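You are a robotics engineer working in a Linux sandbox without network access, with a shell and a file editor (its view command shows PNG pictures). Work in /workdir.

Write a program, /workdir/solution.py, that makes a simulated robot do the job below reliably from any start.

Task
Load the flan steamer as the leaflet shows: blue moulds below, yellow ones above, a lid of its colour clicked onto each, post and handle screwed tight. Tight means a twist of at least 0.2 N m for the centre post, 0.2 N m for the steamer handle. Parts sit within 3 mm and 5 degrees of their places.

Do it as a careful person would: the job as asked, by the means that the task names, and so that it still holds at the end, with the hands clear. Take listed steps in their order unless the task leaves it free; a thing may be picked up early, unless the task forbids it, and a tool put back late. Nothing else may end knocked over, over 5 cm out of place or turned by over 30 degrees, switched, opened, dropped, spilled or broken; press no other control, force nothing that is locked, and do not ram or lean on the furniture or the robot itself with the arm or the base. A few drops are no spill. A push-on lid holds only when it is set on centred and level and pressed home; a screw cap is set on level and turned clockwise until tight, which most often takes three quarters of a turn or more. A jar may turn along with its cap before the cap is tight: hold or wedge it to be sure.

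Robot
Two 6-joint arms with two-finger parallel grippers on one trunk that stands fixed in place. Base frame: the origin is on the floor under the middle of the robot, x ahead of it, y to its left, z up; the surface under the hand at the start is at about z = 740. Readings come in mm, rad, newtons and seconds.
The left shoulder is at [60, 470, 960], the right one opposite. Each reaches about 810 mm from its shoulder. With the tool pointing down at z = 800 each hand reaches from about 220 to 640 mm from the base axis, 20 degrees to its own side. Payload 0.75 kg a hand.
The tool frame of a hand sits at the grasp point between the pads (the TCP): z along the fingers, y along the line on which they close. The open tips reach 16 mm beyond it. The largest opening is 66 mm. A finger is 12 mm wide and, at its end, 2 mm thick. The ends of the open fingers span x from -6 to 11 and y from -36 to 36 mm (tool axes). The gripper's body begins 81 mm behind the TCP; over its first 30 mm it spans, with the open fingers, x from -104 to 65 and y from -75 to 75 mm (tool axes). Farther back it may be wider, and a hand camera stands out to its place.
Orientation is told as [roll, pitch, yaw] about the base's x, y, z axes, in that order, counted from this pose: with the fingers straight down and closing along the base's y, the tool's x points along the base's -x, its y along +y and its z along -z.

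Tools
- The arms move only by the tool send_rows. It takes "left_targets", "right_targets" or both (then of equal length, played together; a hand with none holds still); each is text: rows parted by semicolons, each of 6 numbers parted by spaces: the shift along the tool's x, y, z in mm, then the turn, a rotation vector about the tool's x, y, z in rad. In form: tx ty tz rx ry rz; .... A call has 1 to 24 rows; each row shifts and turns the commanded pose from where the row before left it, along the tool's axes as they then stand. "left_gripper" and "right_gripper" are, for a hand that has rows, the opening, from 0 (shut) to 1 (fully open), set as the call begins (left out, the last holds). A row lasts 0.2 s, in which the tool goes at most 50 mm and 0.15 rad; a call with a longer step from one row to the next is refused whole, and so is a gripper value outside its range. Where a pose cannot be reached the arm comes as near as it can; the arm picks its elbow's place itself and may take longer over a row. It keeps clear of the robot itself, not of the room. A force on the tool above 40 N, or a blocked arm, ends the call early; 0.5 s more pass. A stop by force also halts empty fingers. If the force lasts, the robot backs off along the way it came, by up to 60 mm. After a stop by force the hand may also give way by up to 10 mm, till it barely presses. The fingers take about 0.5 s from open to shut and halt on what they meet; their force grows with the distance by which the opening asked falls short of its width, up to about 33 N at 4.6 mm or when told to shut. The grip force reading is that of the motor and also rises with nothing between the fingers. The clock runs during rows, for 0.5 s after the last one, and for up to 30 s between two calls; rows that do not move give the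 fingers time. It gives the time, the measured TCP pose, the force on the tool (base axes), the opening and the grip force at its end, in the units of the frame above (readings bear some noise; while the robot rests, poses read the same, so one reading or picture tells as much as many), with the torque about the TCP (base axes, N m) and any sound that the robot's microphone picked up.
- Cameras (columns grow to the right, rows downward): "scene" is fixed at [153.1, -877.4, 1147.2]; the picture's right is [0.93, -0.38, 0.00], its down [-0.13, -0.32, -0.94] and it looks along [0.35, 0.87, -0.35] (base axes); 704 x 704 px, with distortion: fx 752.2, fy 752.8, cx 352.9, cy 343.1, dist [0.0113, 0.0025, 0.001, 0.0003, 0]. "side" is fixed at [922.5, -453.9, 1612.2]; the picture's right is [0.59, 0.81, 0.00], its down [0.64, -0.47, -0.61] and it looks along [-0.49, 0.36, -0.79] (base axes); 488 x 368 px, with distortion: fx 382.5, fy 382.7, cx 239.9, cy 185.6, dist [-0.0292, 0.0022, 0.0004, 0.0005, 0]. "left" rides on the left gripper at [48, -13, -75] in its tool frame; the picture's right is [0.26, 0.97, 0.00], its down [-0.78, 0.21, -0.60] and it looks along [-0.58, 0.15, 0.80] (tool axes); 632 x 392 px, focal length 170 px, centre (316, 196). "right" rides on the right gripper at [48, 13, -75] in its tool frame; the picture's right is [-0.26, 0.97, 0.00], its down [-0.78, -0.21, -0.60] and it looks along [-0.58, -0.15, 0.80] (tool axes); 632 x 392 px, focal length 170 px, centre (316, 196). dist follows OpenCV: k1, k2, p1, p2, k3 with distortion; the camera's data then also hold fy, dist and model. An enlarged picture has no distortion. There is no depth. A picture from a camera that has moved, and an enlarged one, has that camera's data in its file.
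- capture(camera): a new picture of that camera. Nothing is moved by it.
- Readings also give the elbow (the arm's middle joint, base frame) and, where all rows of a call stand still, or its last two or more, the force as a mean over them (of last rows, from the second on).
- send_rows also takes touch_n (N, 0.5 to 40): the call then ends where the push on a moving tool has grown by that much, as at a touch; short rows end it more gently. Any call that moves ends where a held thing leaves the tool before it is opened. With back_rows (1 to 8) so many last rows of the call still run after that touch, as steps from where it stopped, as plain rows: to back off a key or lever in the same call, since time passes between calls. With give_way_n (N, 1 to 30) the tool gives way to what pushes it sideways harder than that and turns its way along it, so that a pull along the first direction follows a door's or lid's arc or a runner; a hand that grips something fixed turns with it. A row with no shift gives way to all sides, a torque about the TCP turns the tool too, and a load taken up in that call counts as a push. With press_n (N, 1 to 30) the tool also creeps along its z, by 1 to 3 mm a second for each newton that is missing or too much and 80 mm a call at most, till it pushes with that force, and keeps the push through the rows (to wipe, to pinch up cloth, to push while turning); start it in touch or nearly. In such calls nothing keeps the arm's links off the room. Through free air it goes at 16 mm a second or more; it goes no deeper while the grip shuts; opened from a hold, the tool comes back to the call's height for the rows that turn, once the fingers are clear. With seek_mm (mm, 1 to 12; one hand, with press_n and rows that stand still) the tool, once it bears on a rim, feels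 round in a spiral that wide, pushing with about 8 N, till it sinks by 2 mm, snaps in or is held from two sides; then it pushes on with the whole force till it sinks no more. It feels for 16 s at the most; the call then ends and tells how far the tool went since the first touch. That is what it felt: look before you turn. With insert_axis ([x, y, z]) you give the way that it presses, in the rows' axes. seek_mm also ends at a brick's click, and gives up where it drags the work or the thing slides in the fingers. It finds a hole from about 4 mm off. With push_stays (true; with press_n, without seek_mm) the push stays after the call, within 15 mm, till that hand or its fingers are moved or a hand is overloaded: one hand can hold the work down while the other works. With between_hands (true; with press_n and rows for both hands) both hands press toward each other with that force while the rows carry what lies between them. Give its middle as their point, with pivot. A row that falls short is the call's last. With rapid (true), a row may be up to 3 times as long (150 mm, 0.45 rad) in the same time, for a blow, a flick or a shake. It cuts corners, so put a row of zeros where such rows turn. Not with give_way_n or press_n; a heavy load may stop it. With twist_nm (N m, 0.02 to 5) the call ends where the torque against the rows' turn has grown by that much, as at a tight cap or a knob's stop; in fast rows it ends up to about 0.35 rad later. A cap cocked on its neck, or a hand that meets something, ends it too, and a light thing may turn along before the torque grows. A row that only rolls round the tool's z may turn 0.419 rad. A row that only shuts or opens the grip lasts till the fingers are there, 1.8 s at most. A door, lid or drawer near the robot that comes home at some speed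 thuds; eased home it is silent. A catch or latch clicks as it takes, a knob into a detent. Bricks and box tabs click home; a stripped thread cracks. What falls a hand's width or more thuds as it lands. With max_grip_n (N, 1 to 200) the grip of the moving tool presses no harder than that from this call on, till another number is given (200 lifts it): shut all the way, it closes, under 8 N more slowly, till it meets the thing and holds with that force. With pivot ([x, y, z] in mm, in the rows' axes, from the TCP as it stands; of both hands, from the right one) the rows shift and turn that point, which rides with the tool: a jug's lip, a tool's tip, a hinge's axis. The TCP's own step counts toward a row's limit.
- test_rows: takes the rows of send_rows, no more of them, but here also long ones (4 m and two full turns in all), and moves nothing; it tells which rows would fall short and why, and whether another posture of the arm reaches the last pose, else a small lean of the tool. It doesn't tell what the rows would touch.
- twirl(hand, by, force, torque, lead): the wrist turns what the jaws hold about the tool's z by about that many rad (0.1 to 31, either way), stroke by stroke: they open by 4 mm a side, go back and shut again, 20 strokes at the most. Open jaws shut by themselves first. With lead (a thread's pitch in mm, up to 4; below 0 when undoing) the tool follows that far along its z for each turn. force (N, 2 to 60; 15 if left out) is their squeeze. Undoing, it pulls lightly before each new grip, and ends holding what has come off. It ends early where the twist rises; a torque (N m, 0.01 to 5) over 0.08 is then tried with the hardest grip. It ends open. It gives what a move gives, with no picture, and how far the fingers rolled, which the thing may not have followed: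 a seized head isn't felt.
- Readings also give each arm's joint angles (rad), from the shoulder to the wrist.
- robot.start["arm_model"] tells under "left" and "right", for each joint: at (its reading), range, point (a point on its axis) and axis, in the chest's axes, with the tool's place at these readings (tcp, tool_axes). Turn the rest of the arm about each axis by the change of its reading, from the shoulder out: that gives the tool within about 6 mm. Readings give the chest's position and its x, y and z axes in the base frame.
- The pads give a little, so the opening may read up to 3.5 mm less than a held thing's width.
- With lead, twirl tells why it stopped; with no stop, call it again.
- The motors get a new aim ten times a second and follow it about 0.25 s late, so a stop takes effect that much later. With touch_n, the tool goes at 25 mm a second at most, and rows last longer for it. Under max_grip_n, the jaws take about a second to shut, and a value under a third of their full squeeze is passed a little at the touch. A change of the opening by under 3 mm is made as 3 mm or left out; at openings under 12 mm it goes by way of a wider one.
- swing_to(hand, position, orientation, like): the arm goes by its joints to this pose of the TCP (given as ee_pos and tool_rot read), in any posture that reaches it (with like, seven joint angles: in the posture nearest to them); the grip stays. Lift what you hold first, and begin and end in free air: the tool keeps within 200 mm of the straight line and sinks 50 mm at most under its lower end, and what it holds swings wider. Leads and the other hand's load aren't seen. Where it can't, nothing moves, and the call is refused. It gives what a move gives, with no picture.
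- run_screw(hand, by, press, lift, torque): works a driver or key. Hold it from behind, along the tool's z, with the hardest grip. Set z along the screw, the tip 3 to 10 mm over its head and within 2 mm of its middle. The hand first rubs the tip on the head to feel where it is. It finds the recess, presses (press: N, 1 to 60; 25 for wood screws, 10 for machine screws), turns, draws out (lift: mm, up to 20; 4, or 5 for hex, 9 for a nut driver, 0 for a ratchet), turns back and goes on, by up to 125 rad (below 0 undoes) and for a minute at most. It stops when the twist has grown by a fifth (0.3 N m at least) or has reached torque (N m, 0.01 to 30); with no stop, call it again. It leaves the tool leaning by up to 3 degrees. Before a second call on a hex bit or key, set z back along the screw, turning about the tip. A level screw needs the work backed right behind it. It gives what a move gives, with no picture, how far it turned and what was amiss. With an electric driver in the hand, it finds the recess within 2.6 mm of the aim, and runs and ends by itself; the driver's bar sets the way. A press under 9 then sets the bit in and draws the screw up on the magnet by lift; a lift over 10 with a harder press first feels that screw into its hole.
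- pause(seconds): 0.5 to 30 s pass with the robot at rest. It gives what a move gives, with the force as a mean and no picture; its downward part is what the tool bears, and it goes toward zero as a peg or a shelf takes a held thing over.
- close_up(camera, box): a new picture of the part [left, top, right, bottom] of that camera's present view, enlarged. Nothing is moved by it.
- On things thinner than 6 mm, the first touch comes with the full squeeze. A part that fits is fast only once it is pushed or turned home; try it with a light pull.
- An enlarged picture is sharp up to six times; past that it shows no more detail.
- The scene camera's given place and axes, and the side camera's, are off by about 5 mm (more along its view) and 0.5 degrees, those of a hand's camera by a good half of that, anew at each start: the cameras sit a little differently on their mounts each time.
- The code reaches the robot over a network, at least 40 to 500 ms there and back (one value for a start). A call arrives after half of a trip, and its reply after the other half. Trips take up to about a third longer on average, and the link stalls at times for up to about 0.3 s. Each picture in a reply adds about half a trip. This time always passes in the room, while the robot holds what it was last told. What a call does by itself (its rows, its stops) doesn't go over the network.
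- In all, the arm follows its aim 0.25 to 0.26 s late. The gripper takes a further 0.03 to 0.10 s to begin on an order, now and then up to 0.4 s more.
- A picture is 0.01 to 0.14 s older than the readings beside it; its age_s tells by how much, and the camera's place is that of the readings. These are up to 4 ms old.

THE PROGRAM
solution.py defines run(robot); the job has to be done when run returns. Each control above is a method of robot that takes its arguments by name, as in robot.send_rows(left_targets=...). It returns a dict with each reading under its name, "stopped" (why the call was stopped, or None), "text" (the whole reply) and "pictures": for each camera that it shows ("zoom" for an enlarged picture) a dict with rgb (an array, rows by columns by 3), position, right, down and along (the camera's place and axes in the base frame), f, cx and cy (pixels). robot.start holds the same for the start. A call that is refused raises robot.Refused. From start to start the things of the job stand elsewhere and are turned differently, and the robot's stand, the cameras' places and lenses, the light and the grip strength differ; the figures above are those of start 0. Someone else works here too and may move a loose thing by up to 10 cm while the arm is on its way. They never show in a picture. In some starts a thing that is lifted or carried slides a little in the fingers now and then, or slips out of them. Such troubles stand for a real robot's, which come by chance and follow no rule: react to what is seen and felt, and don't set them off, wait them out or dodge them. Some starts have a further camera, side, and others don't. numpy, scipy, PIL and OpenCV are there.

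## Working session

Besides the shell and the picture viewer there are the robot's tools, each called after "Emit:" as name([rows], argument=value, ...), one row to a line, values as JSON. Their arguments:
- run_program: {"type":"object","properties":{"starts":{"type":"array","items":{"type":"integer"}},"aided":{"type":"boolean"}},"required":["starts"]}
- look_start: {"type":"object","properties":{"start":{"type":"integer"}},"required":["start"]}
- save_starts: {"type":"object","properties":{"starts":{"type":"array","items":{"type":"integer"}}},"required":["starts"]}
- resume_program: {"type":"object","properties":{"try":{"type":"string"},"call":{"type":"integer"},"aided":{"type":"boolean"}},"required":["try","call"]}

Start 0 reads:
time: 0.0
left_ee_pos: [322.9, 144.1, 1011.2]
left_tool_rot: [0.017, 0.014, -0.004]
left_wrist_force: [0.1, -0.8, 0.1]
left_ft_torque: [-0.01, -0.02, 0.0]
left_width: 65.9
left_gripper_force: 0.1
left_joint angles: [0.892, 0.223, 0.0, 1.442, 0.002, 1.499, 0.888]
left_elbow: [138.0, 373.1, 1238.9]
right_ee_pos: [334.1, -113.0, 1032.4]
right_tool_rot: [-0.016, 0.012, 0.007]
right_wrist_force: [-0.4, 0.5, 0.0]
right_ft_torque: [0.03, -0.01, 0.03]
right_width: 65.9
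right_gripper_force: 0.0
right_joint angles: [0.916, 0.332, 0.0, 1.211, 0.002, 1.618, 0.909]
right_elbow: [154.0, -347.9, 1224.1]
chest position: [0.1, 0.1, 960.0]
chest axes: [[1.0, 0.0004, 0.0], [-0.0004, 1.0, 0.0], [0.0, 0.0, 1.0]]
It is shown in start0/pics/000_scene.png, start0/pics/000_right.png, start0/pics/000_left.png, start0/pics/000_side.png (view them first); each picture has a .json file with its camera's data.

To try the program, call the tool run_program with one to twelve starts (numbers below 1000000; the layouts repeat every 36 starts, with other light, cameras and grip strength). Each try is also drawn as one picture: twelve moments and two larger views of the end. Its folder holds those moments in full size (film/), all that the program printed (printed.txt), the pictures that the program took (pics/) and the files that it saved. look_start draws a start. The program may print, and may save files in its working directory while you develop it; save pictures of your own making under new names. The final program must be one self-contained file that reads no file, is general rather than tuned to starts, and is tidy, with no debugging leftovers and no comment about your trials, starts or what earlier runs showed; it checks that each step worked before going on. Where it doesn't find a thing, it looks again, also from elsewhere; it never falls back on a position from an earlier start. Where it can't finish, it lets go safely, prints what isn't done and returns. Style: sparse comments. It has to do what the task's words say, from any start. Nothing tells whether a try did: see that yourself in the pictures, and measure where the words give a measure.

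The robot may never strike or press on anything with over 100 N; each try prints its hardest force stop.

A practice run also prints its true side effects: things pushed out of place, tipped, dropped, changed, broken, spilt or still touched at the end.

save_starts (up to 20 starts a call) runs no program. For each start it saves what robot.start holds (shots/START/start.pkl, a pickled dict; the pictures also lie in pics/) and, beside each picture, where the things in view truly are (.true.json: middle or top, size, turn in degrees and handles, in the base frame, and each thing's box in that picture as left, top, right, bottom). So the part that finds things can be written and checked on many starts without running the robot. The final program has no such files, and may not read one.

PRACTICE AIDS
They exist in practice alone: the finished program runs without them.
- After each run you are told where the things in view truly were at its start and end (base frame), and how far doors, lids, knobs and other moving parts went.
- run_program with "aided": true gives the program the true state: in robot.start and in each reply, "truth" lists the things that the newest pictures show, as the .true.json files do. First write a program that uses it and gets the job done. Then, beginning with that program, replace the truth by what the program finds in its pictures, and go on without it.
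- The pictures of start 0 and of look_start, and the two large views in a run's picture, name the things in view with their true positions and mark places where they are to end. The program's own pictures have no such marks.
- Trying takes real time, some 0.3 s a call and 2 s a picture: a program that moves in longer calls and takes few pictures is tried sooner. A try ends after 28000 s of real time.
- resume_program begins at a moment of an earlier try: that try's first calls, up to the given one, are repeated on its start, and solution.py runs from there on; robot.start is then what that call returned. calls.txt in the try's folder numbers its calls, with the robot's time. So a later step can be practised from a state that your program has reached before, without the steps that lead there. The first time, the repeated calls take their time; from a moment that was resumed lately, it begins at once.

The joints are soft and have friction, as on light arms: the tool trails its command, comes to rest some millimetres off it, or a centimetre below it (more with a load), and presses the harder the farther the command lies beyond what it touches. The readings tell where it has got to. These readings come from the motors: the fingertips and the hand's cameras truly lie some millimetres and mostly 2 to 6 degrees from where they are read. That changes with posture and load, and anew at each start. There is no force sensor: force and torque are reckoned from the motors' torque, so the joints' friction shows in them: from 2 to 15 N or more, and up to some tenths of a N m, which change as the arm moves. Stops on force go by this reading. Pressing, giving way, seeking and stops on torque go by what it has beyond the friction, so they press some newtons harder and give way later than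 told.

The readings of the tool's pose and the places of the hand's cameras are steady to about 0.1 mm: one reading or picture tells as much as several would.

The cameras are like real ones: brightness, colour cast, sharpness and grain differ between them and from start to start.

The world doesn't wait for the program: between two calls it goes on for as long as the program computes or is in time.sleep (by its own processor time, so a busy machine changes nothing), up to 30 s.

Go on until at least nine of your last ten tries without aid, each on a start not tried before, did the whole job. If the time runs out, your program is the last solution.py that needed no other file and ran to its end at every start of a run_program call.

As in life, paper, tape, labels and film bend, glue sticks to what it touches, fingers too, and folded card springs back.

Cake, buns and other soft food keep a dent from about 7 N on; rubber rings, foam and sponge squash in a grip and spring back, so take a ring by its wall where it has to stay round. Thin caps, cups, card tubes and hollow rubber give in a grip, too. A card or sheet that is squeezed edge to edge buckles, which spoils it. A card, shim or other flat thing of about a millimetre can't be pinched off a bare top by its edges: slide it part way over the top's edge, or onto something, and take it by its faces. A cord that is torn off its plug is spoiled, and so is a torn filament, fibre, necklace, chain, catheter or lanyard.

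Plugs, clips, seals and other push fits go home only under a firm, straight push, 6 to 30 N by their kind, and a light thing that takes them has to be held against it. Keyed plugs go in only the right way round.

```bash
cd /workdir; ls -laR . | head -50; for f in start0/pics/*.json; do echo $f; cat $f; echo; done; nproc; free -g; python3 -c "import cv2, scipy, numpy; print(cv2.__version__, scipy.__version__, numpy.__version__)"
```

```text
.:
total 16
drwxr-xr-x  4 agent agent 4096 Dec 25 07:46 .
drwxr-xr-x 22 root  root  4096 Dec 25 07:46 ..
drwxr-xr-x  2 agent agent 4096 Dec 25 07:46 pics
drwxr-xr-x  3 agent agent 4096 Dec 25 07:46 start0

./pics:
total 8
drwxr-xr-x 2 agent agent 4096 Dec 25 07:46 .
drwxr-xr-x 4 agent agent 4096 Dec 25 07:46 ..

./start0:
total 12
drwxr-xr-x 3 agent agent 4096 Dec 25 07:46 .
drwxr-xr-x 4 agent agent 4096 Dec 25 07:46 ..
drwxr-xr-x 2 agent agent 4096 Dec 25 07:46 pics

./start0/pics:
total 1756
drwxr-xr-x 2 agent agent   4096 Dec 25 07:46 .
drwxr-xr-x 3 agent agent   4096 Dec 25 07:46 ..
-rw-r--r-- 1 agent agent    196 Jan  1  1970 000_left.json
-rw-r--r-- 1 agent agent 427134 Jan  1  1970 000_left.png
-rw-r--r-- 1 agent agent    197 Jan  1  1970 000_right.json
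-rw-r--r-- 1 agent agent 371851 Jan  1  1970 000_right.png
-rw-r--r-- 1 agent agent    272 Jan  1  1970 000_scene.json
-rw-r--r-- 1 agent agent 665216 Jan  1  1970 000_scene.png
-rw-r--r-- 1 agent agent    272 Jan  1  1970 000_side.json
-rw-r--r-- 1 agent agent 302942 Jan  1  1970 000_side.png
start0/pics/000_left.json
{"position": [275.9, 129.9, 1086.6], "right": [-0.2534, 0.9671, 0.0205], "down": [0.7863, 0.1935, 0.5868], "along": [0.5636, 0.1649, -0.8095], "f": 170.2, "cx": 316.0, "cy": 196.0, "age_s": 0.047}
start0/pics/000_right.json
{"position": [287.2, -99.1, 1107.5], "right": [0.2495, 0.9682, -0.0197], "down": [0.7858, -0.1905, 0.5885], "along": [0.566, -0.1623, -0.8083], "f": 170.2, "cx": 316.0, "cy": 196.0, "age_s": 0.045}
start0/pics/000_scene.json
{"position": [153.1, -877.4, 1147.2], "right": [0.927, -0.3751, 0.0], "down": [-0.1307, -0.3229, -0.9374], "along": [0.3516, 0.8689, -0.3484], "f": 752.2, "cx": 352.9, "cy": 343.1, "fy": 752.8, "dist": [0.0113, 0.0025, 0.001, 0.0003, 0], "model": "radial", "age_s": 0.024}
start0/pics/000_side.json
{"position": [922.5, -453.9, 1612.2], "right": [0.5893, 0.8079, 0.0], "down": [0.6407, -0.4673, -0.6092], "along": [-0.4922, 0.359, -0.793], "f": 382.5, "cx": 239.9, "cy": 185.6, "fy": 382.7, "dist": [-0.0292, 0.0022, 0.0004, 0.0005, 0], "model": "radial", "age_s": 0.031}
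2
               total        used        free      shared  buff/cache   available
Mem:               3           0           3           0           0           3
Swap:              0           0           0
4.12.0 1.16.1 2.3.5
```

View /workdir/start0/pics/000_scene.png

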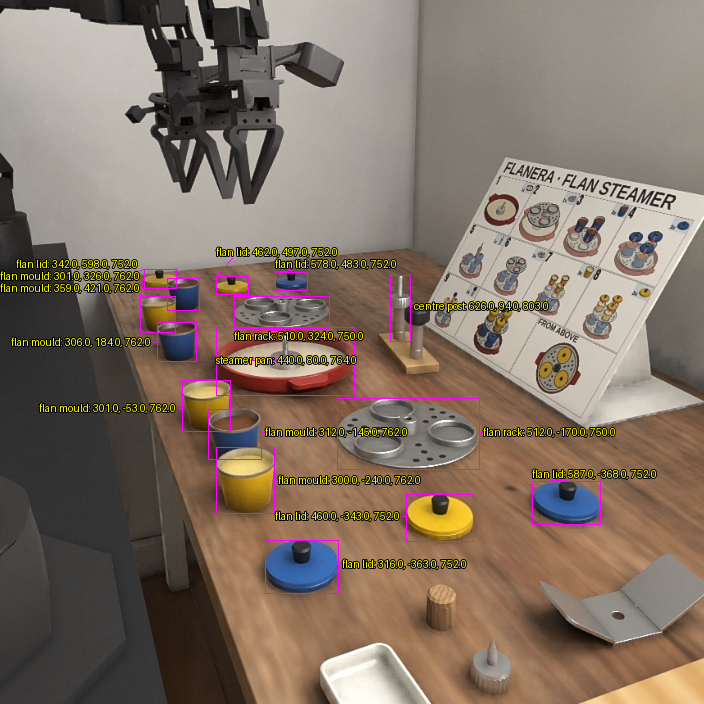

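View /workdir/start0/pics/000_right.png

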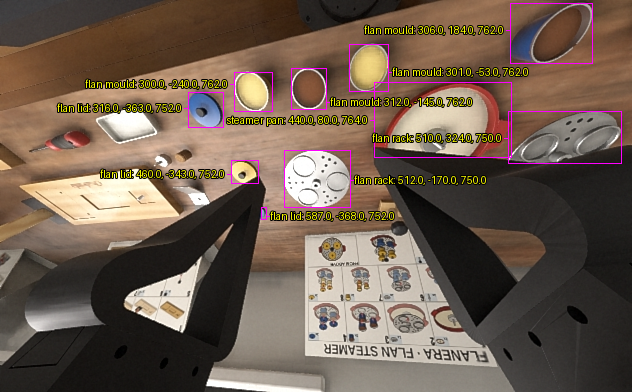

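View /workdir/start0/pics/000_left.png

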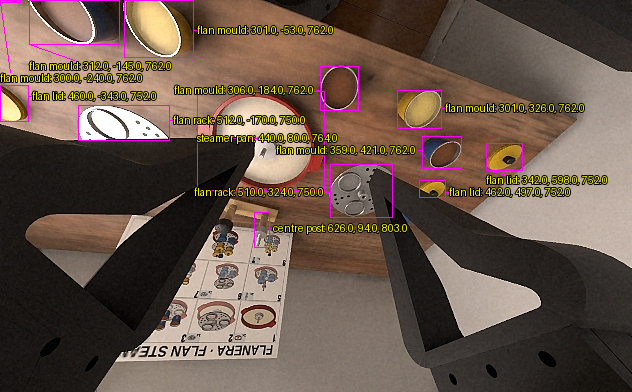

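View /workdir/start0/pics/000_side.png

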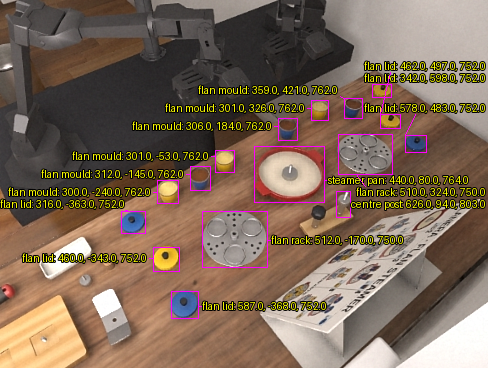

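Emit:
save_starts(starts=[0,1,2,3,4,5,6,7,8,9,10,11,12,13,14,15,16,17,18,19])

```text
shots/0: start.pkl, pics/000_scene.true.json, pics/000_right.true.json, pics/000_left.true.json, pics/000_side.true.json
shots/1: start.pkl, pics/000_scene.true.json, pics/000_right.true.json, pics/000_left.true.json, pics/000_side.true.json
shots/2: start.pkl, pics/000_scene.true.json, pics/000_right.true.json, pics/000_left.true.json, pics/000_side.true.json
shots/3: start.pkl, pics/000_scene.true.json, pics/000_right.true.json, pics/000_left.true.json, pics/000_side.true.json
shots/4: start.pkl, pics/000_scene.true.json, pics/000_right.true.json, pics/000_left.true.json, pics/000_side.true.json
shots/5: start.pkl, pics/000_scene.true.json, pics/000_right.true.json, pics/000_left.true.json, pics/000_side.true.json
shots/6: start.pkl, pics/000_scene.true.json, pics/000_right.true.json, pics/000_left.true.json, pics/000_side.true.json
shots/7: start.pkl, pics/000_scene.true.json, pics/000_right.true.json, pics/000_left.true.json, pics/000_side.true.json
shots/8: start.pkl, pics/000_scene.true.json, pics/000_right.true.json, pics/000_left.true.json, pics/000_side.true.json
shots/9: start.pkl, pics/000_scene.true.json, pics/000_right.true.json, pics/000_left.true.json, pics/000_side.true.json
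shots/10: start.pkl, pics/000_scene.true.json, pics/000_right.true.json, pics/000_left.true.json, pics/000_side.true.json
shots/11: start.pkl, pics/000_scene.true.json, pics/000_right.true.json, pics/000_left.true.json, pics/000_side.true.json
shots/12: start.pkl, pics/000_scene.true.json, pics/000_right.true.json, pics/000_left.true.json, pics/000_side.true.json
shots/13: start.pkl, pics/000_scene.true.json, pics/000_right.true.json, pics/000_left.true.json, pics/000_side.true.json
shots/14: start.pkl, pics/000_scene.true.json, pics/000_right.true.json, pics/000_left.true.json, pics/000_side.true.json
shots/15: start.pkl, pics/000_scene.true.json, pics/000_right.true.json, pics/000_left.true.json, pics/000_side.true.json
shots/16: start.pkl, pics/000_scene.true.json, pics/000_right.true.json, pics/000_left.true.json, pics/000_side.true.json
shots/17: start.pkl, pics/000_scene.true.json, pics/000_right.true.json, pics/000_left.true.json, pics/000_side.true.json
shots/18: start.pkl, pics/000_scene.true.json, pics/000_right.true.json, pics/000_left.true.json, pics/000_side.true.json
shots/19: start.pkl, pics/000_scene.true.json, pics/000_right.true.json, pics/000_left.true.json, pics/000_side.true.json
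```

```bash
cd /workdir; ls shots shots/0 shots/0/pics; cat shots/0/pics/*scene*.true.json
```

```text
shots:
0
1
10
11
12
13
14
15
16
17
18
19
2
3
4
5
6
7
8
9

shots/0:
pics
start.pkl

shots/0/pics:
000_left.json
000_left.png
000_left.true.json
000_right.json
000_right.png
000_right.true.json
000_scene.json
000_scene.png
000_scene.true.json
000_side.json
000_side.png
000_side.true.json
{"time_s": 0.0, "things": [{"name": "steamer pan", "centre": [440.0, 80.0, 764.0], "size": [232.0, 194.0, 49.0], "yaw": -90.0, "tilt": 0, "foot_top_z": [740.0, 789.0], "box": [216, 327, 354, 395]}, {"name": "flan rack", "centre": [510.0, 324.0, 750.0], "size": [164.0, 165.0, 20.0], "yaw": -89.0, "tilt": 0, "foot_top_z": [740.0, 760.0], "box": [234, 296, 329, 328]}, {"name": "flan mould", "centre": [306.0, 184.0, 762.0], "size": [56.0, 56.0, 45.0], "yaw": -89.0, "tilt": 0, "foot_top_z": [740.0, 785.0], "box": [157, 322, 196, 361]}, {"name": "flan mould", "centre": [312.0, -145.0, 762.0], "size": [56.0, 56.0, 45.0], "yaw": -89.0, "tilt": 0, "foot_top_z": [740.0, 785.0], "box": [208, 409, 261, 459]}, {"name": "flan mould", "centre": [359.0, 421.0, 762.0], "size": [56.0, 56.0, 45.0], "yaw": -58.0, "tilt": 0, "foot_top_z": [740.0, 785.0], "box": [167, 278, 199, 310]}, {"name": "flan rack", "centre": [512.0, -170.0, 750.0], "size": [164.0, 165.0, 20.0], "yaw": -5.0, "tilt": 0, "foot_top_z": [740.0, 760.0], "box": [337, 398, 479, 469]}, {"name": "flan mould", "centre": [301.0, -53.0, 762.0], "size": [56.0, 56.0, 45.0], "yaw": -88.0, "tilt": 0, "foot_top_z": [740.0, 785.0], "box": [182, 380, 230, 431]}, {"name": "flan mould", "centre": [301.0, 326.0, 762.0], "size": [56.0, 56.0, 45.0], "yaw": -92.0, "tilt": 0, "foot_top_z": [740.0, 785.0], "box": [140, 296, 175, 332]}, {"name": "flan mould", "centre":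 [300.0, -240.0, 762.0], "size": [56.0, 56.0, 45.0], "yaw": -73.0, "tilt": 0, "foot_top_z": [740.0, 785.0], "box": [216, 447, 274, 513]}, {"name": "flan lid", "centre": [316.0, -363.0, 752.0], "size": [63.0, 63.0, 25.0], "yaw": 139.0, "tilt": 0, "foot_top_z": [740.0, 765.0], "box": [265, 540, 338, 593]}, {"name": "flan lid", "centre": [578.0, 483.0, 752.0], "size": [63.0, 63.0, 25.0], "yaw": -174.0, "tilt": 0, "foot_top_z": [740.0, 765.0], "box": [275, 272, 307, 290]}, {"name": "flan lid", "centre": [587.0, -368.0, 752.0], "size": [63.0, 63.0, 25.0], "yaw": -104.0, "tilt": 0, "foot_top_z": [740.0, 765.0], "box": [532, 481, 600, 524]}, {"name": "centre post", "centre": [626.0, 94.0, 803.0], "size": [30.0, 30.0, 99.0], "yaw": -98.0, "tilt": 0, "foot_top_z": [754.0, 853.0], "box": [390, 275, 410, 341]}, {"name": "flan lid", "centre": [342.0, 598.0, 752.0], "size": [63.0, 63.0, 25.0], "yaw": -42.0, "tilt": 0, "foot_top_z": [740.0, 765.0], "box": [144, 269, 176, 288]}, {"name": "flan lid", "centre": [460.0, -343.0, 752.0], "size": [63.0, 63.0, 25.0], "yaw": -107.0, "tilt": 0, "foot_top_z": [740.0, 765.0], "box": [406, 494, 473, 541]}, {"name": "flan lid", "centre": [462.0, 497.0, 752.0], "size": [63.0, 63.0, 25.0], "yaw": -25.0, "tilt": 0, "foot_top_z": [740.0, 765.0], "box": [216, 276, 248, 294]}]}
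```

```bash
cd /workdir; python3 -c "
import pickle, pprint
d=pickle.load(open('shots/0/start.pkl','rb'))
for k,v in d.items():
    if k=='pictures':
        for c,p in v.items(): print(c,{a:(b.shape if a=='rgb' else b) for a,b in p.items()})
    else: print(k); pprint.pprint(v,width=200)
"
python3 -c "
from PIL import Image
import glob
W=Image.new('RGB',(704*3,704*2))
for k in range(3):
  for i in range(6):
    W.paste(Image.open(f'shots/{k*6+i}/pics/000_scene.png').resize((704,704)),((i%3)*704,(i//3)*704))
  W.save(f'/tmp/m{k}.png')
im=Image.open('shots/0/pics/000_scene.png').crop((420,140,704,430)).resize((1136,1160),Image.LANCZOS); im.save('/tmp/leaf.png')
"; ls shots/*/pics/*side.png; for i in $(seq 0 19); do cat shots/$i/pics/000_scene.json; echo; done
```

```text
stopped
None
text
('time: 0.0\n'
 'left_ee_pos: [322.9, 144.1, 1011.2]\n'
 'left_tool_rot: [0.017, 0.014, -0.004]\n'
 'left_wrist_force: [0.1, -0.8, 0.1]\n'
 'left_ft_torque: [-0.01, -0.02, 0.0]\n'
 'left_width: 65.9\n'
 'left_gripper_force: 0.1\n'
 'left_joint angles: [0.892, 0.223, 0.0, 1.442, 0.002, 1.499, 0.888]\n'
 'left_elbow: [138.0, 373.1, 1238.9]\n'
 'right_ee_pos: [334.1, -113.0, 1032.4]\n'
 'right_tool_rot: [-0.016, 0.012, 0.007]\n'
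 'right_wrist_force: [-0.4, 0.5, 0.0]\n'
 'right_ft_torque: [0.03, -0.01, 0.03]\n'
 'right_width: 65.9\n'
 'right_gripper_force: 0.0\n'
 'right_joint angles: [0.916, 0.332, 0.0, 1.211, 0.002, 1.618, 0.909]\n'
 'right_elbow: [154.0, -347.9, 1224.1]\n'
 'chest position: [0.1, 0.1, 960.0]\n'
 'chest axes: [[1.0, 0.0004, 0.0], [-0.0004, 1.0, 0.0], [0.0, 0.0, 1.0]]')
time
0.0
left_ee_pos
[322.9, 144.1, 1011.2]
left_tool_rot
[0.017, 0.014, -0.004]
left_wrist_force
[0.1, -0.8, 0.1]
left_ft_torque
[-0.01, -0.02, 0.0]
left_width
65.9
left_gripper_force
0.1
left_joint angles
[0.892, 0.223, 0.0, 1.442, 0.002, 1.499, 0.888]
left_elbow
[138.0, 373.1, 1238.9]
right_ee_pos
[334.1, -113.0, 1032.4]
right_tool_rot
[-0.016, 0.012, 0.007]
right_wrist_force
[-0.4, 0.5, 0.0]
right_ft_torque
[0.03, -0.01, 0.03]
right_width
65.9
right_gripper_force
0.0
right_joint angles
[0.916, 0.332, 0.0, 1.211, 0.002, 1.618, 0.909]
right_elbow
[154.0, -347.9, 1224.1]
chest position
[0.1, 0.1, 960.0]
chest axes
[[1.0, 0.0004, 0.0], [-0.0004, 1.0, 0.0], [0.0, 0.0, 1.0]]
scene {'position': array([ 153.1, -877.4, 1147.2]), 'right': array([ 0.927 , -0.3751,  0.    ]), 'down': array([-0.1307, -0.3229, -0.9374]), 'along': array([ 0.3516,  0.8689, -0.3484]), 'f': 752.2, 'cx': 352.9, 'cy': 343.1, 'fy': 752.8, 'dist': array([0.0113, 0.0025, 0.001 , 0.0003, 0.    ]), 'model': 'radial', 'age_s': 0.024, 'rgb': (704, 704, 3)}
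right {'position': array([ 287.2,  -99.1, 1107.5]), 'right': array([ 0.2495,  0.9682, -0.0197]), 'down': array([ 0.7858, -0.1905,  0.5885]), 'along': array([ 0.566 , -0.1623, -0.8083]), 'f': 170.2, 'cx': 316.0, 'cy': 196.0, 'age_s': 0.045, 'rgb': (392, 632, 3)}
left {'position': array([ 275.9,  129.9, 1086.6]), 'right': array([-0.2534,  0.9671,  0.0205]), 'down': array([0.7863, 0.1935, 0.5868]), 'along': array([ 0.5636,  0.1649, -0.8095]), 'f': 170.2, 'cx': 316.0, 'cy': 196.0, 'age_s': 0.047, 'rgb': (392, 632, 3)}
side {'position': array([ 922.5, -453.9, 1612.2]), 'right': array([0.5893, 0.8079, 0.    ]), 'down': array([ 0.6407, -0.4673, -0.6092]), 'along': array([-0.4922,  0.359 , -0.793 ]), 'f': 382.5, 'cx': 239.9, 'cy': 185.6, 'fy': 382.7, 'dist': array([-0.0292,  0.0022,  0.0004,  0.0005,  0.    ]), 'model': 'radial', 'age_s': 0.031, 'rgb': (368, 488, 3)}
arm_model
{'left': {'at': [0.89204, 0.22375, 0.0, 1.44129, 0.00105, 1.49959, 0.88785],
          'axis': [[0.0, 0.0, -1.0], [0.7783, 0.6279, 0.0], [0.0, 0.0, 0.0], [0.7783, 0.6279, 0.0], [-0.6251, 0.7749, 0.0942], [0.7783, 0.6279, -0.001], [0.0153, -0.0173, 0.9997]],
          'point': [[60.0, 470.0, -48.0], [60.0, 470.0, 0.0], [60.0, 470.0, 0.0], [138.3, 373.0, 279.3], [263.3, 218.0, 260.5], [325.8, 140.5, 251.1], [324.2, 142.3, 146.3]],
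          'range': [[-3.05433, 3.05433], [-1.81514, 1.22173], [0.0, 0.0], [0.03491, 3.10669], [-3.05433, 3.05433], [-1.8326, 2.19911], [-3.05433, 3.05433]],
          'slides': [False, False, False, False, False, False, False],
          'tcp': [322.8, 144.0, 51.4],
          'tool_axes': [[-0.9999, 0.0031, 0.0145], [0.0034, 0.9998, 0.0173], [-0.0145, 0.0173, -0.9997]]},
 'right': {'at': [0.91577, 0.33231, 0.0, 1.21196, 0.00105, 1.61809, 0.90897],
           'axis': [[0.0, 0.0, 1.0], [-0.793, 0.6092, 0.0], [0.0, 0.0, 0.0], [-0.793, 0.6092, 0.0], [0.609, 0.7928, 0.0266], [-0.7931, 0.6091, 0.001], [-0.0134, -0.0158, -0.9998]],
           'point': [[60.0, -470.0, -48.1], [60.0, -470.0, 0.0], [60.0, -470.0, 0.0], [153.9, -347.7, 264.2], [275.7, -189.2, 269.5], [336.6, -109.9, 272.1], [335.2, -111.6, 167.4]],
           'range': [[-3.05433, 3.05433], [-1.81514, 1.22173], [0.0, 0.0], [0.03491, 3.10669], [-3.05433, 3.05433], [-1.8326, 2.19911], [-3.05433, 3.05433]],
           'slides': [False, False, False, False, False, False, False],
           'tcp': [334.0, -113.1, 72.4],
           'tool_axes': [[-0.9999, -0.006, 0.0127], [-0.0062, 0.9999, -0.0157], [-0.0126, -0.0158, -0.9998]]}}
shots/0/pics/000_side.png
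shots/1/pics/000_side.png
shots/10/pics/000_side.png
shots/11/pics/000_side.png
shots/12/pics/000_side.png
shots/13/pics/000_side.png
shots/14/pics/000_side.png
shots/15/pics/000_side.png
shots/16/pics/000_side.png
shots/17/pics/000_side.png
shots/18/pics/000_side.png
shots/19/pics/000_side.png
shots/2/pics/000_side.png
shots/3/pics/000_side.png
shots/4/pics/000_side.png
shots/5/pics/000_side.png
shots/6/pics/000_side.png
shots/7/pics/000_side.png
shots/8/pics/000_side.png
shots/9/pics/000_side.png
{"position": [153.1, -877.4, 1147.2], "right": [0.927, -0.3751, 0.0], "down": [-0.1307, -0.3229, -0.9374], "along": [0.3516, 0.8689, -0.3484], "f": 752.2, "cx": 352.9, "cy": 343.1, "fy": 752.8, "dist": [0.0113, 0.0025, 0.001, 0.0003, 0], "model": "radial", "age_s": 0.024}
{"position": [111.9, -732.1, 1183.4], "right": [0.9076, -0.4198, 0.0], "down": [-0.1576, -0.3407, -0.9269], "along": [0.3891, 0.8413, -0.3753], "f": 618.2, "cx": 352.9, "cy": 343.1, "fy": 618.7, "dist": [0.0113, 0.0025, 0.001, 0.0003, 0], "model": "radial", "age_s": 0.03}
{"position": [-500.2, -1883.2, 1682.5], "right": [0.8788, -0.4772, 0.0], "down": [-0.1789, -0.3294, -0.9271], "along": [0.4424, 0.8147, -0.3749], "f": 959.6, "cx": 352.9, "cy": 343.1, "fy": 960.4, "dist": [0.0113, 0.0025, 0.001, 0.0003, 0], "model": "radial", "age_s": 0.08}
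{"position": [30.5, -826.1, 1193.6], "right": [0.8382, -0.5454, 0.0], "down": [-0.183, -0.2813, -0.942], "along": [0.5138, 0.7896, -0.3356], "f": 707.4, "cx": 352.9, "cy": 343.1, "fy": 708.0, "dist": [0.0113, 0.0025, 0.001, 0.0003, 0], "model": "radial", "age_s": 0.088}
{"position": [-253.9, -495.5, 1211.1], "right": [0.663, -0.7487, 0.0], "down": [-0.2882, -0.2552, -0.923], "along": [0.691, 0.6119, -0.3849], "f": 745.4, "cx": 352.9, "cy": 343.1, "fy": 746.0, "dist": [0.0113, 0.0025, 0.001, 0.0003, 0], "model": "radial", "age_s": 0.04}
{"position": [661.3, -924.6, 1155.7], "right": [0.9376, 0.3477, 0.0], "down": [0.1316, -0.3549, -0.9256], "along": [-0.3218, 0.8678, -0.3786], "f": 580.3, "cx": 352.9, "cy": 343.1, "fy": 580.8, "dist": [0.0113, 0.0025, 0.001, 0.0003, 0], "model": "radial", "age_s": 0.019}
{"position": [654.9, -848.5, 1283.2], "right": [0.9107, 0.4131, 0.0], "down": [0.2157, -0.4755, -0.8529], "along": [-0.3523, 0.7767, -0.5221], "f": 619.2, "cx": 352.9, "cy": 343.1, "fy": 619.7, "dist": [0.0113, 0.0025, 0.001, 0.0003, 0], "model": "radial", "age_s": 0.107}
{"position": [677.6, -915.2, 1108.5], "right": [0.9306, 0.366, 0.0], "down": [0.1195, -0.3038, -0.9452], "along": [-0.3459, 0.8796, -0.3265], "f": 642.8, "cx": 352.9, "cy": 343.1, "fy": 643.3, "dist": [0.0113, 0.0025, 0.001, 0.0003, 0], "model": "radial", "age_s": 0.036}
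{"position": [142.5, -891.3, 1088.5], "right": [0.9238, -0.383, 0.0], "down": [-0.098, -0.2364, -0.9667], "along": [0.3702, 0.893, -0.2559], "f": 760.3, "cx": 352.9, "cy": 343.1, "fy": 760.9, "dist": [0.0113, 0.0025, 0.001, 0.0003, 0], "model": "radial", "age_s": 0.107}
{"position": [140.3, -952.5, 1219.6], "right": [0.9004, -0.435, 0.0], "down": [-0.1703, -0.3525, -0.9202], "along": [0.4003, 0.8285, -0.3915], "f": 655.9, "cx": 352.9, "cy": 343.1, "fy": 656.5, "dist": [0.0113, 0.0025, 0.001, 0.0003, 0], "model": "radial", "age_s": 0.082}
{"position": [727.5, -744.8, 1214.9], "right": [0.9052, 0.4251, 0.0], "down": [0.1914, -0.4076, -0.8929], "along": [-0.3796, 0.8082, -0.4503], "f": 612.1, "cx": 352.9, "cy": 343.1, "fy": 612.6, "dist": [0.0113, 0.0025, 0.001, 0.0003, 0], "model": "radial", "age_s": 0.027}
{"position": [50.2, -813.7, 1239.2], "right": [0.852, -0.5236, 0.0], "down": [-0.2415, -0.3929, -0.8873], "along": [0.4646, 0.756, -0.4612], "f": 823.4, "cx": 352.9, "cy": 343.1, "fy": 824.1, "dist": [0.0113, 0.0025, 0.001, 0.0003, 0], "model": "radial", "age_s": 0.063}
{"position": [111.3, -859.2, 1240.0], "right": [0.9113, -0.4117, 0.0], "down": [-0.174, -0.3851, -0.9063], "along": [0.3732, 0.8259, -0.4226], "f": 781.2, "cx": 352.9, "cy": 343.1, "fy": 781.9, "dist": [0.0113, 0.0025, 0.001, 0.0003, 0], "model": "radial", "age_s": 0.019}
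{"position": [7.6, -1192.8, 1307.9], "right": [0.8961, -0.4439, 0.0], "down": [-0.1543, -0.3114, -0.9377], "along": [0.4162, 0.8402, -0.3476], "f": 959.6, "cx": 352.9, "cy": 343.1, "fy": 960.4, "dist": [0.0113, 0.0025, 0.001, 0.0003, 0], "model": "radial", "age_s": 0.02}
{"position": [-1.0, -836.0, 1191.2], "right": [0.8261, -0.5635, 0.0], "down": [-0.2021, -0.2963, -0.9335], "along": [0.526, 0.7712, -0.3586], "f": 786.3, "cx": 352.9, "cy": 343.1, "fy": 786.9, "dist": [0.0113, 0.0025, 0.001, 0.0003, 0], "model": "radial", "age_s": 0.04}
{"position": [40.3, -836.3, 1198.7], "right": [0.8858, -0.4641, 0.0], "down": [-0.1747, -0.3334, -0.9265], "along": [0.43, 0.8207, -0.3763], "f": 625.8, "cx": 352.9, "cy": 343.1, "fy": 626.4, "dist": [0.0113, 0.0025, 0.001, 0.0003, 0], "model": "radial", "age_s": 0.083}
{"position": [59.8, -785.2, 1301.9], "right": [0.8853, -0.465, 0.0], "down": [-0.238, -0.4531, -0.8591], "along": [0.3995, 0.7606, -0.5118], "f": 817.0, "cx": 352.9, "cy": 343.1, "fy": 817.7, "dist": [0.0113, 0.0025, 0.001, 0.0003, 0], "model": "radial", "age_s": 0.05}
{"position": [802.0, -825.9, 1133.7], "right": [0.8324, 0.5541, 0.0], "down": [0.1949, -0.2929, -0.9361], "along": [-0.5187, 0.7792, -0.3518], "f": 562.4, "cx": 352.9, "cy": 343.1, "fy": 562.9, "dist": [0.0113, 0.0025, 0.001, 0.0003, 0], "model": "radial", "age_s": 0.031}
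{"position": [637.6, -859.6, 1301.4], "right": [0.9115, 0.4113, 0.0], "down": [0.2168, -0.4804, -0.8498], "along": [-0.3495, 0.7746, -0.527], "f": 575.3, "cx": 352.9, "cy": 343.1, "fy": 575.8, "dist": [0.0113, 0.0025, 0.001, 0.0003, 0], "model": "radial", "age_s": 0.09}
{"position": [252.6, -874.9, 1175.5], "right": [0.9793, -0.2023, 0.0], "down": [-0.0757, -0.3665, -0.9273], "along": [0.1876, 0.9082, -0.3743], "f": 658.9, "cx": 352.9, "cy": 343.1, "fy": 659.4, "dist": [0.0113, 0.0025, 0.001, 0.0003, 0], "model": "radial", "age_s": 0.103}
```

View /tmp/m0.png

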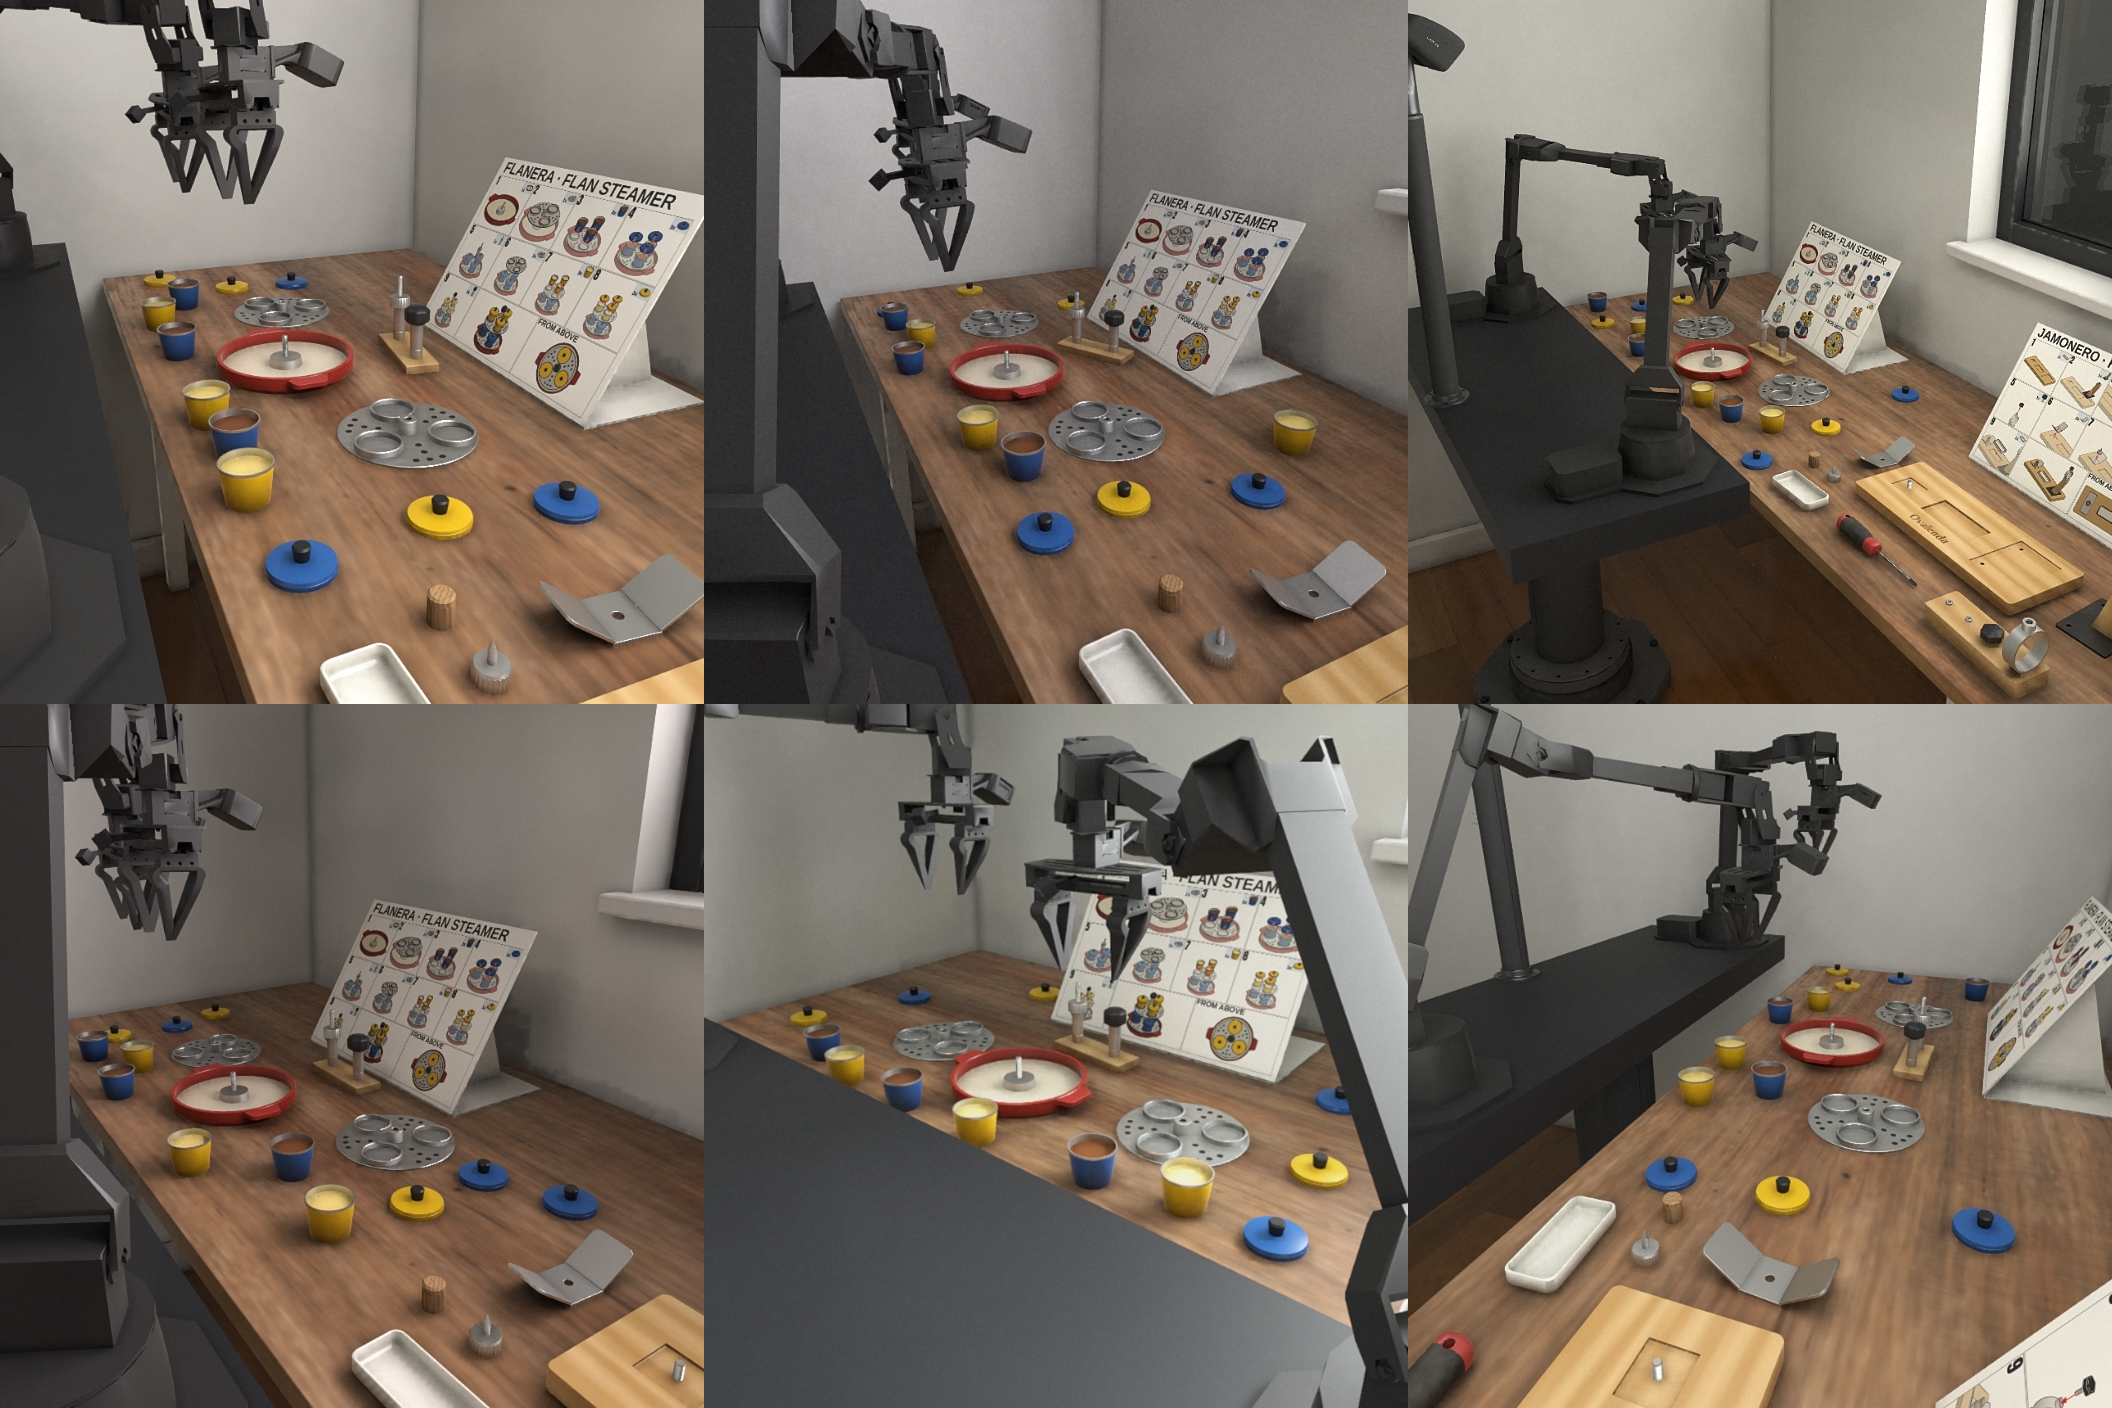

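View /tmp/leaf.png

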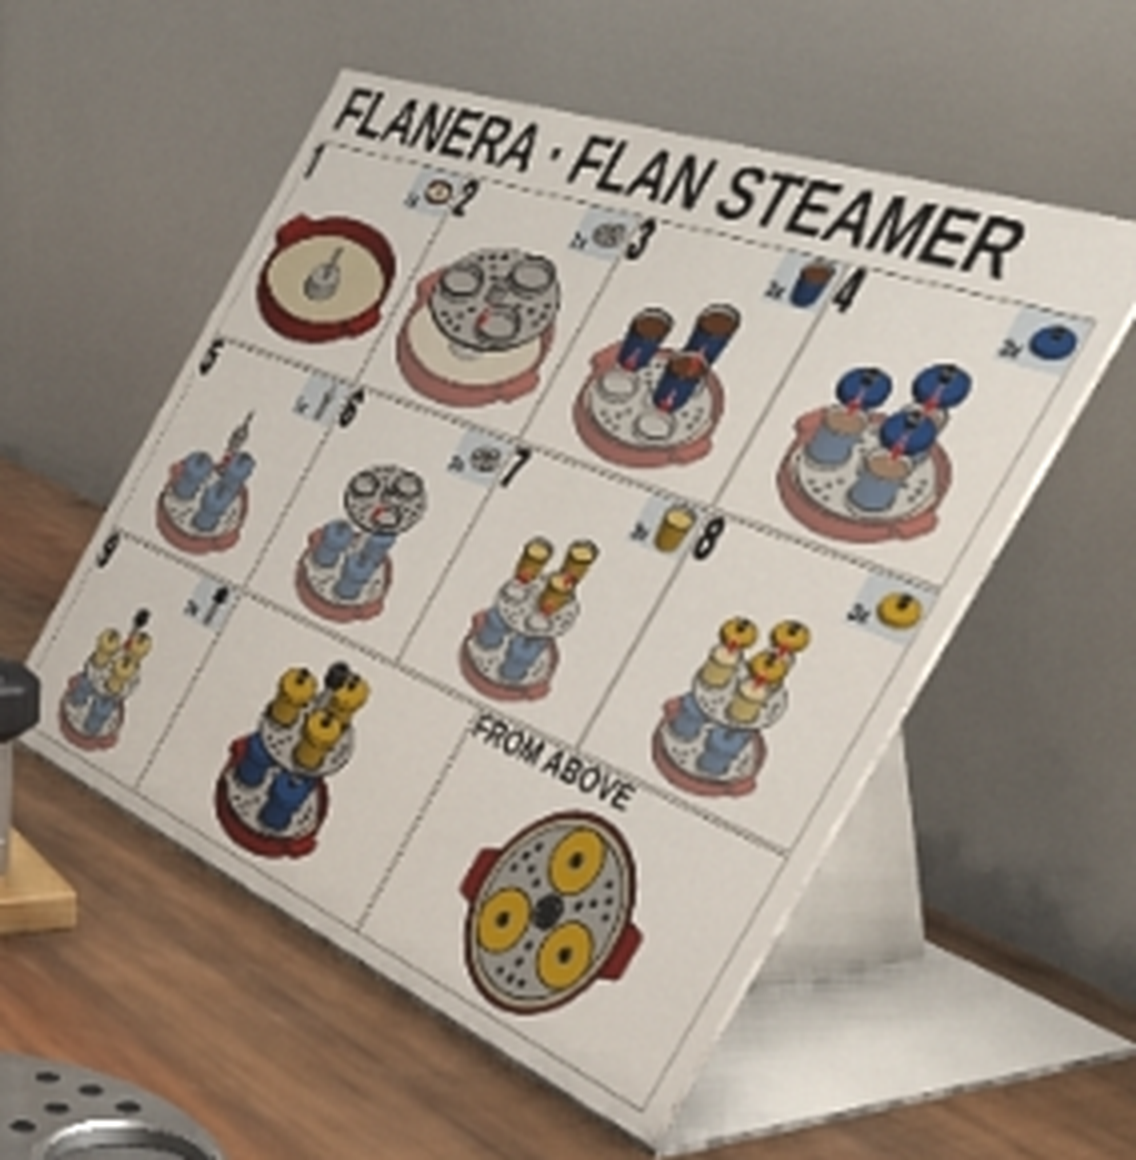

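```bash
cd /workdir; cat > solution.py <<'EOF'
import numpy as np, pickle
from PIL import Image
def run(robot):
    def z(name, cam, box):
        r = robot.close_up(camera=cam, box=box)
        p = r['pictures']['zoom']
        print(name, p['rgb'].shape, {k:v for k,v in p.items() if k!='rgb'})
        pickle.dump(p, open(name+'.pkl','wb'))
        Image.fromarray(p['rgb']).save(name+'.png')
        return r
    r=z('z_leaf','scene',[420,140,704,430])
    print(r['text'], r.keys())
    z('z_pan','scene',[210,290,360,440])
    z('z_post','scene',[350,260,470,380])
    z('z_rack','scene',[330,360,485,515])
    z('z_mould','scene',[180,400,300,520])
    z('z_lid','scene',[245,505,365,625])
    z('z_leaf_r','right',[295,225,505,375])
    z('z_rack_r','right',[275,140,360,215])
    print(robot.start.get('truth'))
    print(dir(robot))
EOF
python3 - <<'EOF'
import json,glob
for i in range(20):
    T={}
    for f in glob.glob(f'/workdir/shots/{i}/pics/*.true.json'):
        for t in json.load(open(f))['things']:
            T[(t['name'],tuple(t['centre']))]=t
    print(i, len(T))
    for n in sorted(set(k[0] for k in T)):
        print('   ',n,[(int(t['centre'][0]),int(t['centre'][1]))+((int(t['yaw']),) if n in('steamer pan','flan rack') else ())+((t['foot_top_z'],t['size']) if n not in('steamer pan','flan rack','flan lid','flan mould','centre post') else ()) for k,t in T.items() if k[0]==n])
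EOF
```

```text
0 16
    centre post [(626, 94)]
    flan lid [(316, -363), (578, 483), (587, -368), (342, 598), (460, -343), (462, 497)]
    flan mould [(306, 184), (312, -145), (359, 421), (301, -53), (301, 326), (300, -240)]
    flan rack [(510, 324, -89), (512, -170, -5)]
    steamer pan [(440, 80, -90)]
1 16
    centre post [(606, 244)]
    flan lid [(330, -225), (329, 611), (592, -264), (535, 689), (438, -209), (711, 480)]
    flan mould [(296, 280), (356, -102), (320, 514), (328, -7), (345, 390), (706, -203)]
    flan rack [(522, 440, -97), (503, -54, -1)]
    steamer pan [(440, 180, -90)]
2 16
    centre post [(594, 104)]
    flan lid [(302, -398), (448, 557), (747, -294), (302, 482), (500, -344), (572, 547)]
    flan mould [(312, 240), (347, -200), (332, 604), (324, -104), (362, 359), (399, -289)]
    flan rack [(533, 325, -74), (540, -144, -5)]
    steamer pan [(440, 80, -90)]
3 16
    centre post [(634, 149)]
    flan lid [(641, -369), (497, 539), (599, -267), (371, 546), (490, -271), (600, 580)]
    flan mould [(294, 252), (405, -124), (308, 450), (302, -40), (357, 350), (377, -259)]
    flan rack [(506, 356, 83), (568, -124, 3)]
    steamer pan [(440, 130, -90)]
4 16
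    centre post [(605, 208)]
    flan lid [(351, -256), (593, 605), (686, -187), (399, 660), (499, -237), (770, 425)]
    flan mould [(300, 264), (321, -48), (326, 495), (299, 120), (296, 392), (344, -156)]
    flan rack [(489, 399, -89), (478, -68, 90)]
    steamer pan [(440, 180, -90)]
5 16
    centre post [(597, 97)]
    flan lid [(357, -398), (499, 594), (714, -371), (384, 483), (496, -389), (327, 612)]
    flan mould [(302, 186), (394, -145), (687, 504), (295, -63), (358, 294), (299, -205)]
    flan rack [(566, 322, -71), (553, -180, -62)]
    steamer pan [(440, 80, -90)]
6 16
    centre post [(583, 97)]
    flan lid [(304, -332), (445, 548), (688, -328), (348, 542), (507, -388), (667, 473)]
    flan mould [(297, 142), (423, -96), (572, 498), (328, -124), (321, 353), (405, -277)]
    flan rack [(495, 319, -65), (578, -163, 165)]
    steamer pan [(440, 80, -90)]
7 16
    centre post [(591, 135)]
    flan lid [(381, -391), (471, 545), (600, -406), (299, 472), (646, -231), (735, 406)]
    flan mould [(326, 236), (297, -156), (393, 450), (341, -70), (308, 357), (327, -245)]
    flan rack [(544, 306, -92), (507, -202, -1)]
    steamer pan [(440, 80, -90)]
8 16
    centre post [(585, 106)]
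    flan lid [(370, -322), (467, 525), (619, -315), (334, 545), (457, -341), (691, 507)]
    flan mould [(287, 250), (314, -187), (346, 398), (294, -65), (378, 255), (550, -404)]
    flan rack [(558, 359, 10), (478, -170, -5)]
    steamer pan [(440, 80, -90)]
9 16
    centre post [(666, 100)]
    flan lid [(394, -414), (515, 494), (685, -459), (413, 519), (541, -450), (614, 463)]
    flan mould [(347, 83), (704, -326), (357, 395), (335, -54), (355, 200), (387, -228)]
    flan rack [(556, 279, 112), (544, -230, -88)]
    steamer pan [(490, 30, -90)]
10 16
    centre post [(600, 219)]
    flan lid [(412, -299), (323, 534), (529, -304), (311, 653), (700, -207), (707, 575)]
    flan mould [(297, 309), (309, -57), (505, 618), (301, 63), (302, 400), (347, -198)]
    flan rack [(483, 426, -96), (531, -68, -9)]
    steamer pan [(440, 180, -90)]
11 16
    centre post [(602, 78)]
    flan lid [(463, -390), (428, 580), (590, -346), (371, 464), (338, -313), (644, 539)]
    flan mould [(429, 242), (338, -190), (594, 164), (334, -86), (322, 279), (317, -419)]
    flan rack [(552, 390, -3), (513, -186, -3)]
    steamer pan [(440, 80, -90)]
12 16
    centre post [(614, 114)]
    flan lid [(436, -293), (456, 475), (614, -283), (475, 573), (518, -418), (625, 501)]
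    flan mould [(339, 330), (324, -166), (433, 273), (454, -132), (347, 421), (330, -286)]
    flan rack [(581, 307, 92), (647, -141, 1)]
    steamer pan [(440, 80, -90)]
13 16
    centre post [(642, 139)]
    flan lid [(349, -347), (503, 487), (675, -391), (748, 470), (442, -169), (740, 321)]
    flan mould [(311, 236), (447, -380), (501, 596), (348, -162), (406, 585), (306, -262)]
    flan rack [(495, 319, -65), (588, -193, -89)]
    steamer pan [(440, 80, -90)]
14 16
    centre post [(606, 166)]
    flan lid [(351, -331), (493, 580), (567, -399), (357, 526), (473, -325), (455, 468)]
    flan mould [(289, 237), (343, -200), (294, 436), (308, -66), (329, 343), (462, -423)]
    flan rack [(521, 318, -176), (505, -160, -11)]
    steamer pan [(440, 80, -90)]
15 16
    centre post [(607, 91)]
    flan lid [(671, -232), (698, 359), (646, -335), (409, 530), (487, -400), (665, 526)]
    flan mould [(295, 217), (317, -203), (324, 406), (296, -45), (321, 300), (307, -304)]
    flan rack [(489, 362, -79), (501, -157, -3)]
    steamer pan [(440, 80, -90)]
16 16
    centre post [(595, 98)]
    flan lid [(350, -385), (472, 508), (556, -298), (364, 566), (478, -398), (603, 468)]
    flan mould [(376, 246), (360, -172), (354, 408), (357, -82), (297, 278), (388, -290)]
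    flan rack [(518, 318, -3), (580, -135, 92)]
    steamer pan [(440, 80, -90)]
17 16
    centre post [(584, 135)]
    flan lid [(329, -388), (426, 513), (645, -320), (313, 521), (485, -340), (563, 472)]
    flan mould [(292, 163), (390, -172), (359, 403), (385, -86), (303, 304), (384, -277)]
    flan rack [(512, 317, -17), (551, -159, -3)]
    steamer pan [(440, 80, -90)]
18 16
    centre post [(591, 139)]
    flan lid [(307, -413), (493, 489), (521, -391), (367, 554), (332, -202), (704, 366)]
    flan mould [(288, 236), (661, -226), (297, 434), (351, -91), (323, 315), (330, -320)]
    flan rack [(467, 293, 89), (486, -168, 5)]
    steamer pan [(440, 80, -90)]
19 16
    centre post [(591, 167)]
    flan lid [(325, -354), (484, 554), (625, -302), (358, 478), (507, -304), (697, 459)]
    flan mould [(316, 292), (347, -112), (329, 627), (303, 82), (370, 384), (370, -249)]
    flan rack [(520, 373, -71), (569, -113, -98)]
    steamer pan [(440, 130, -90)]
```

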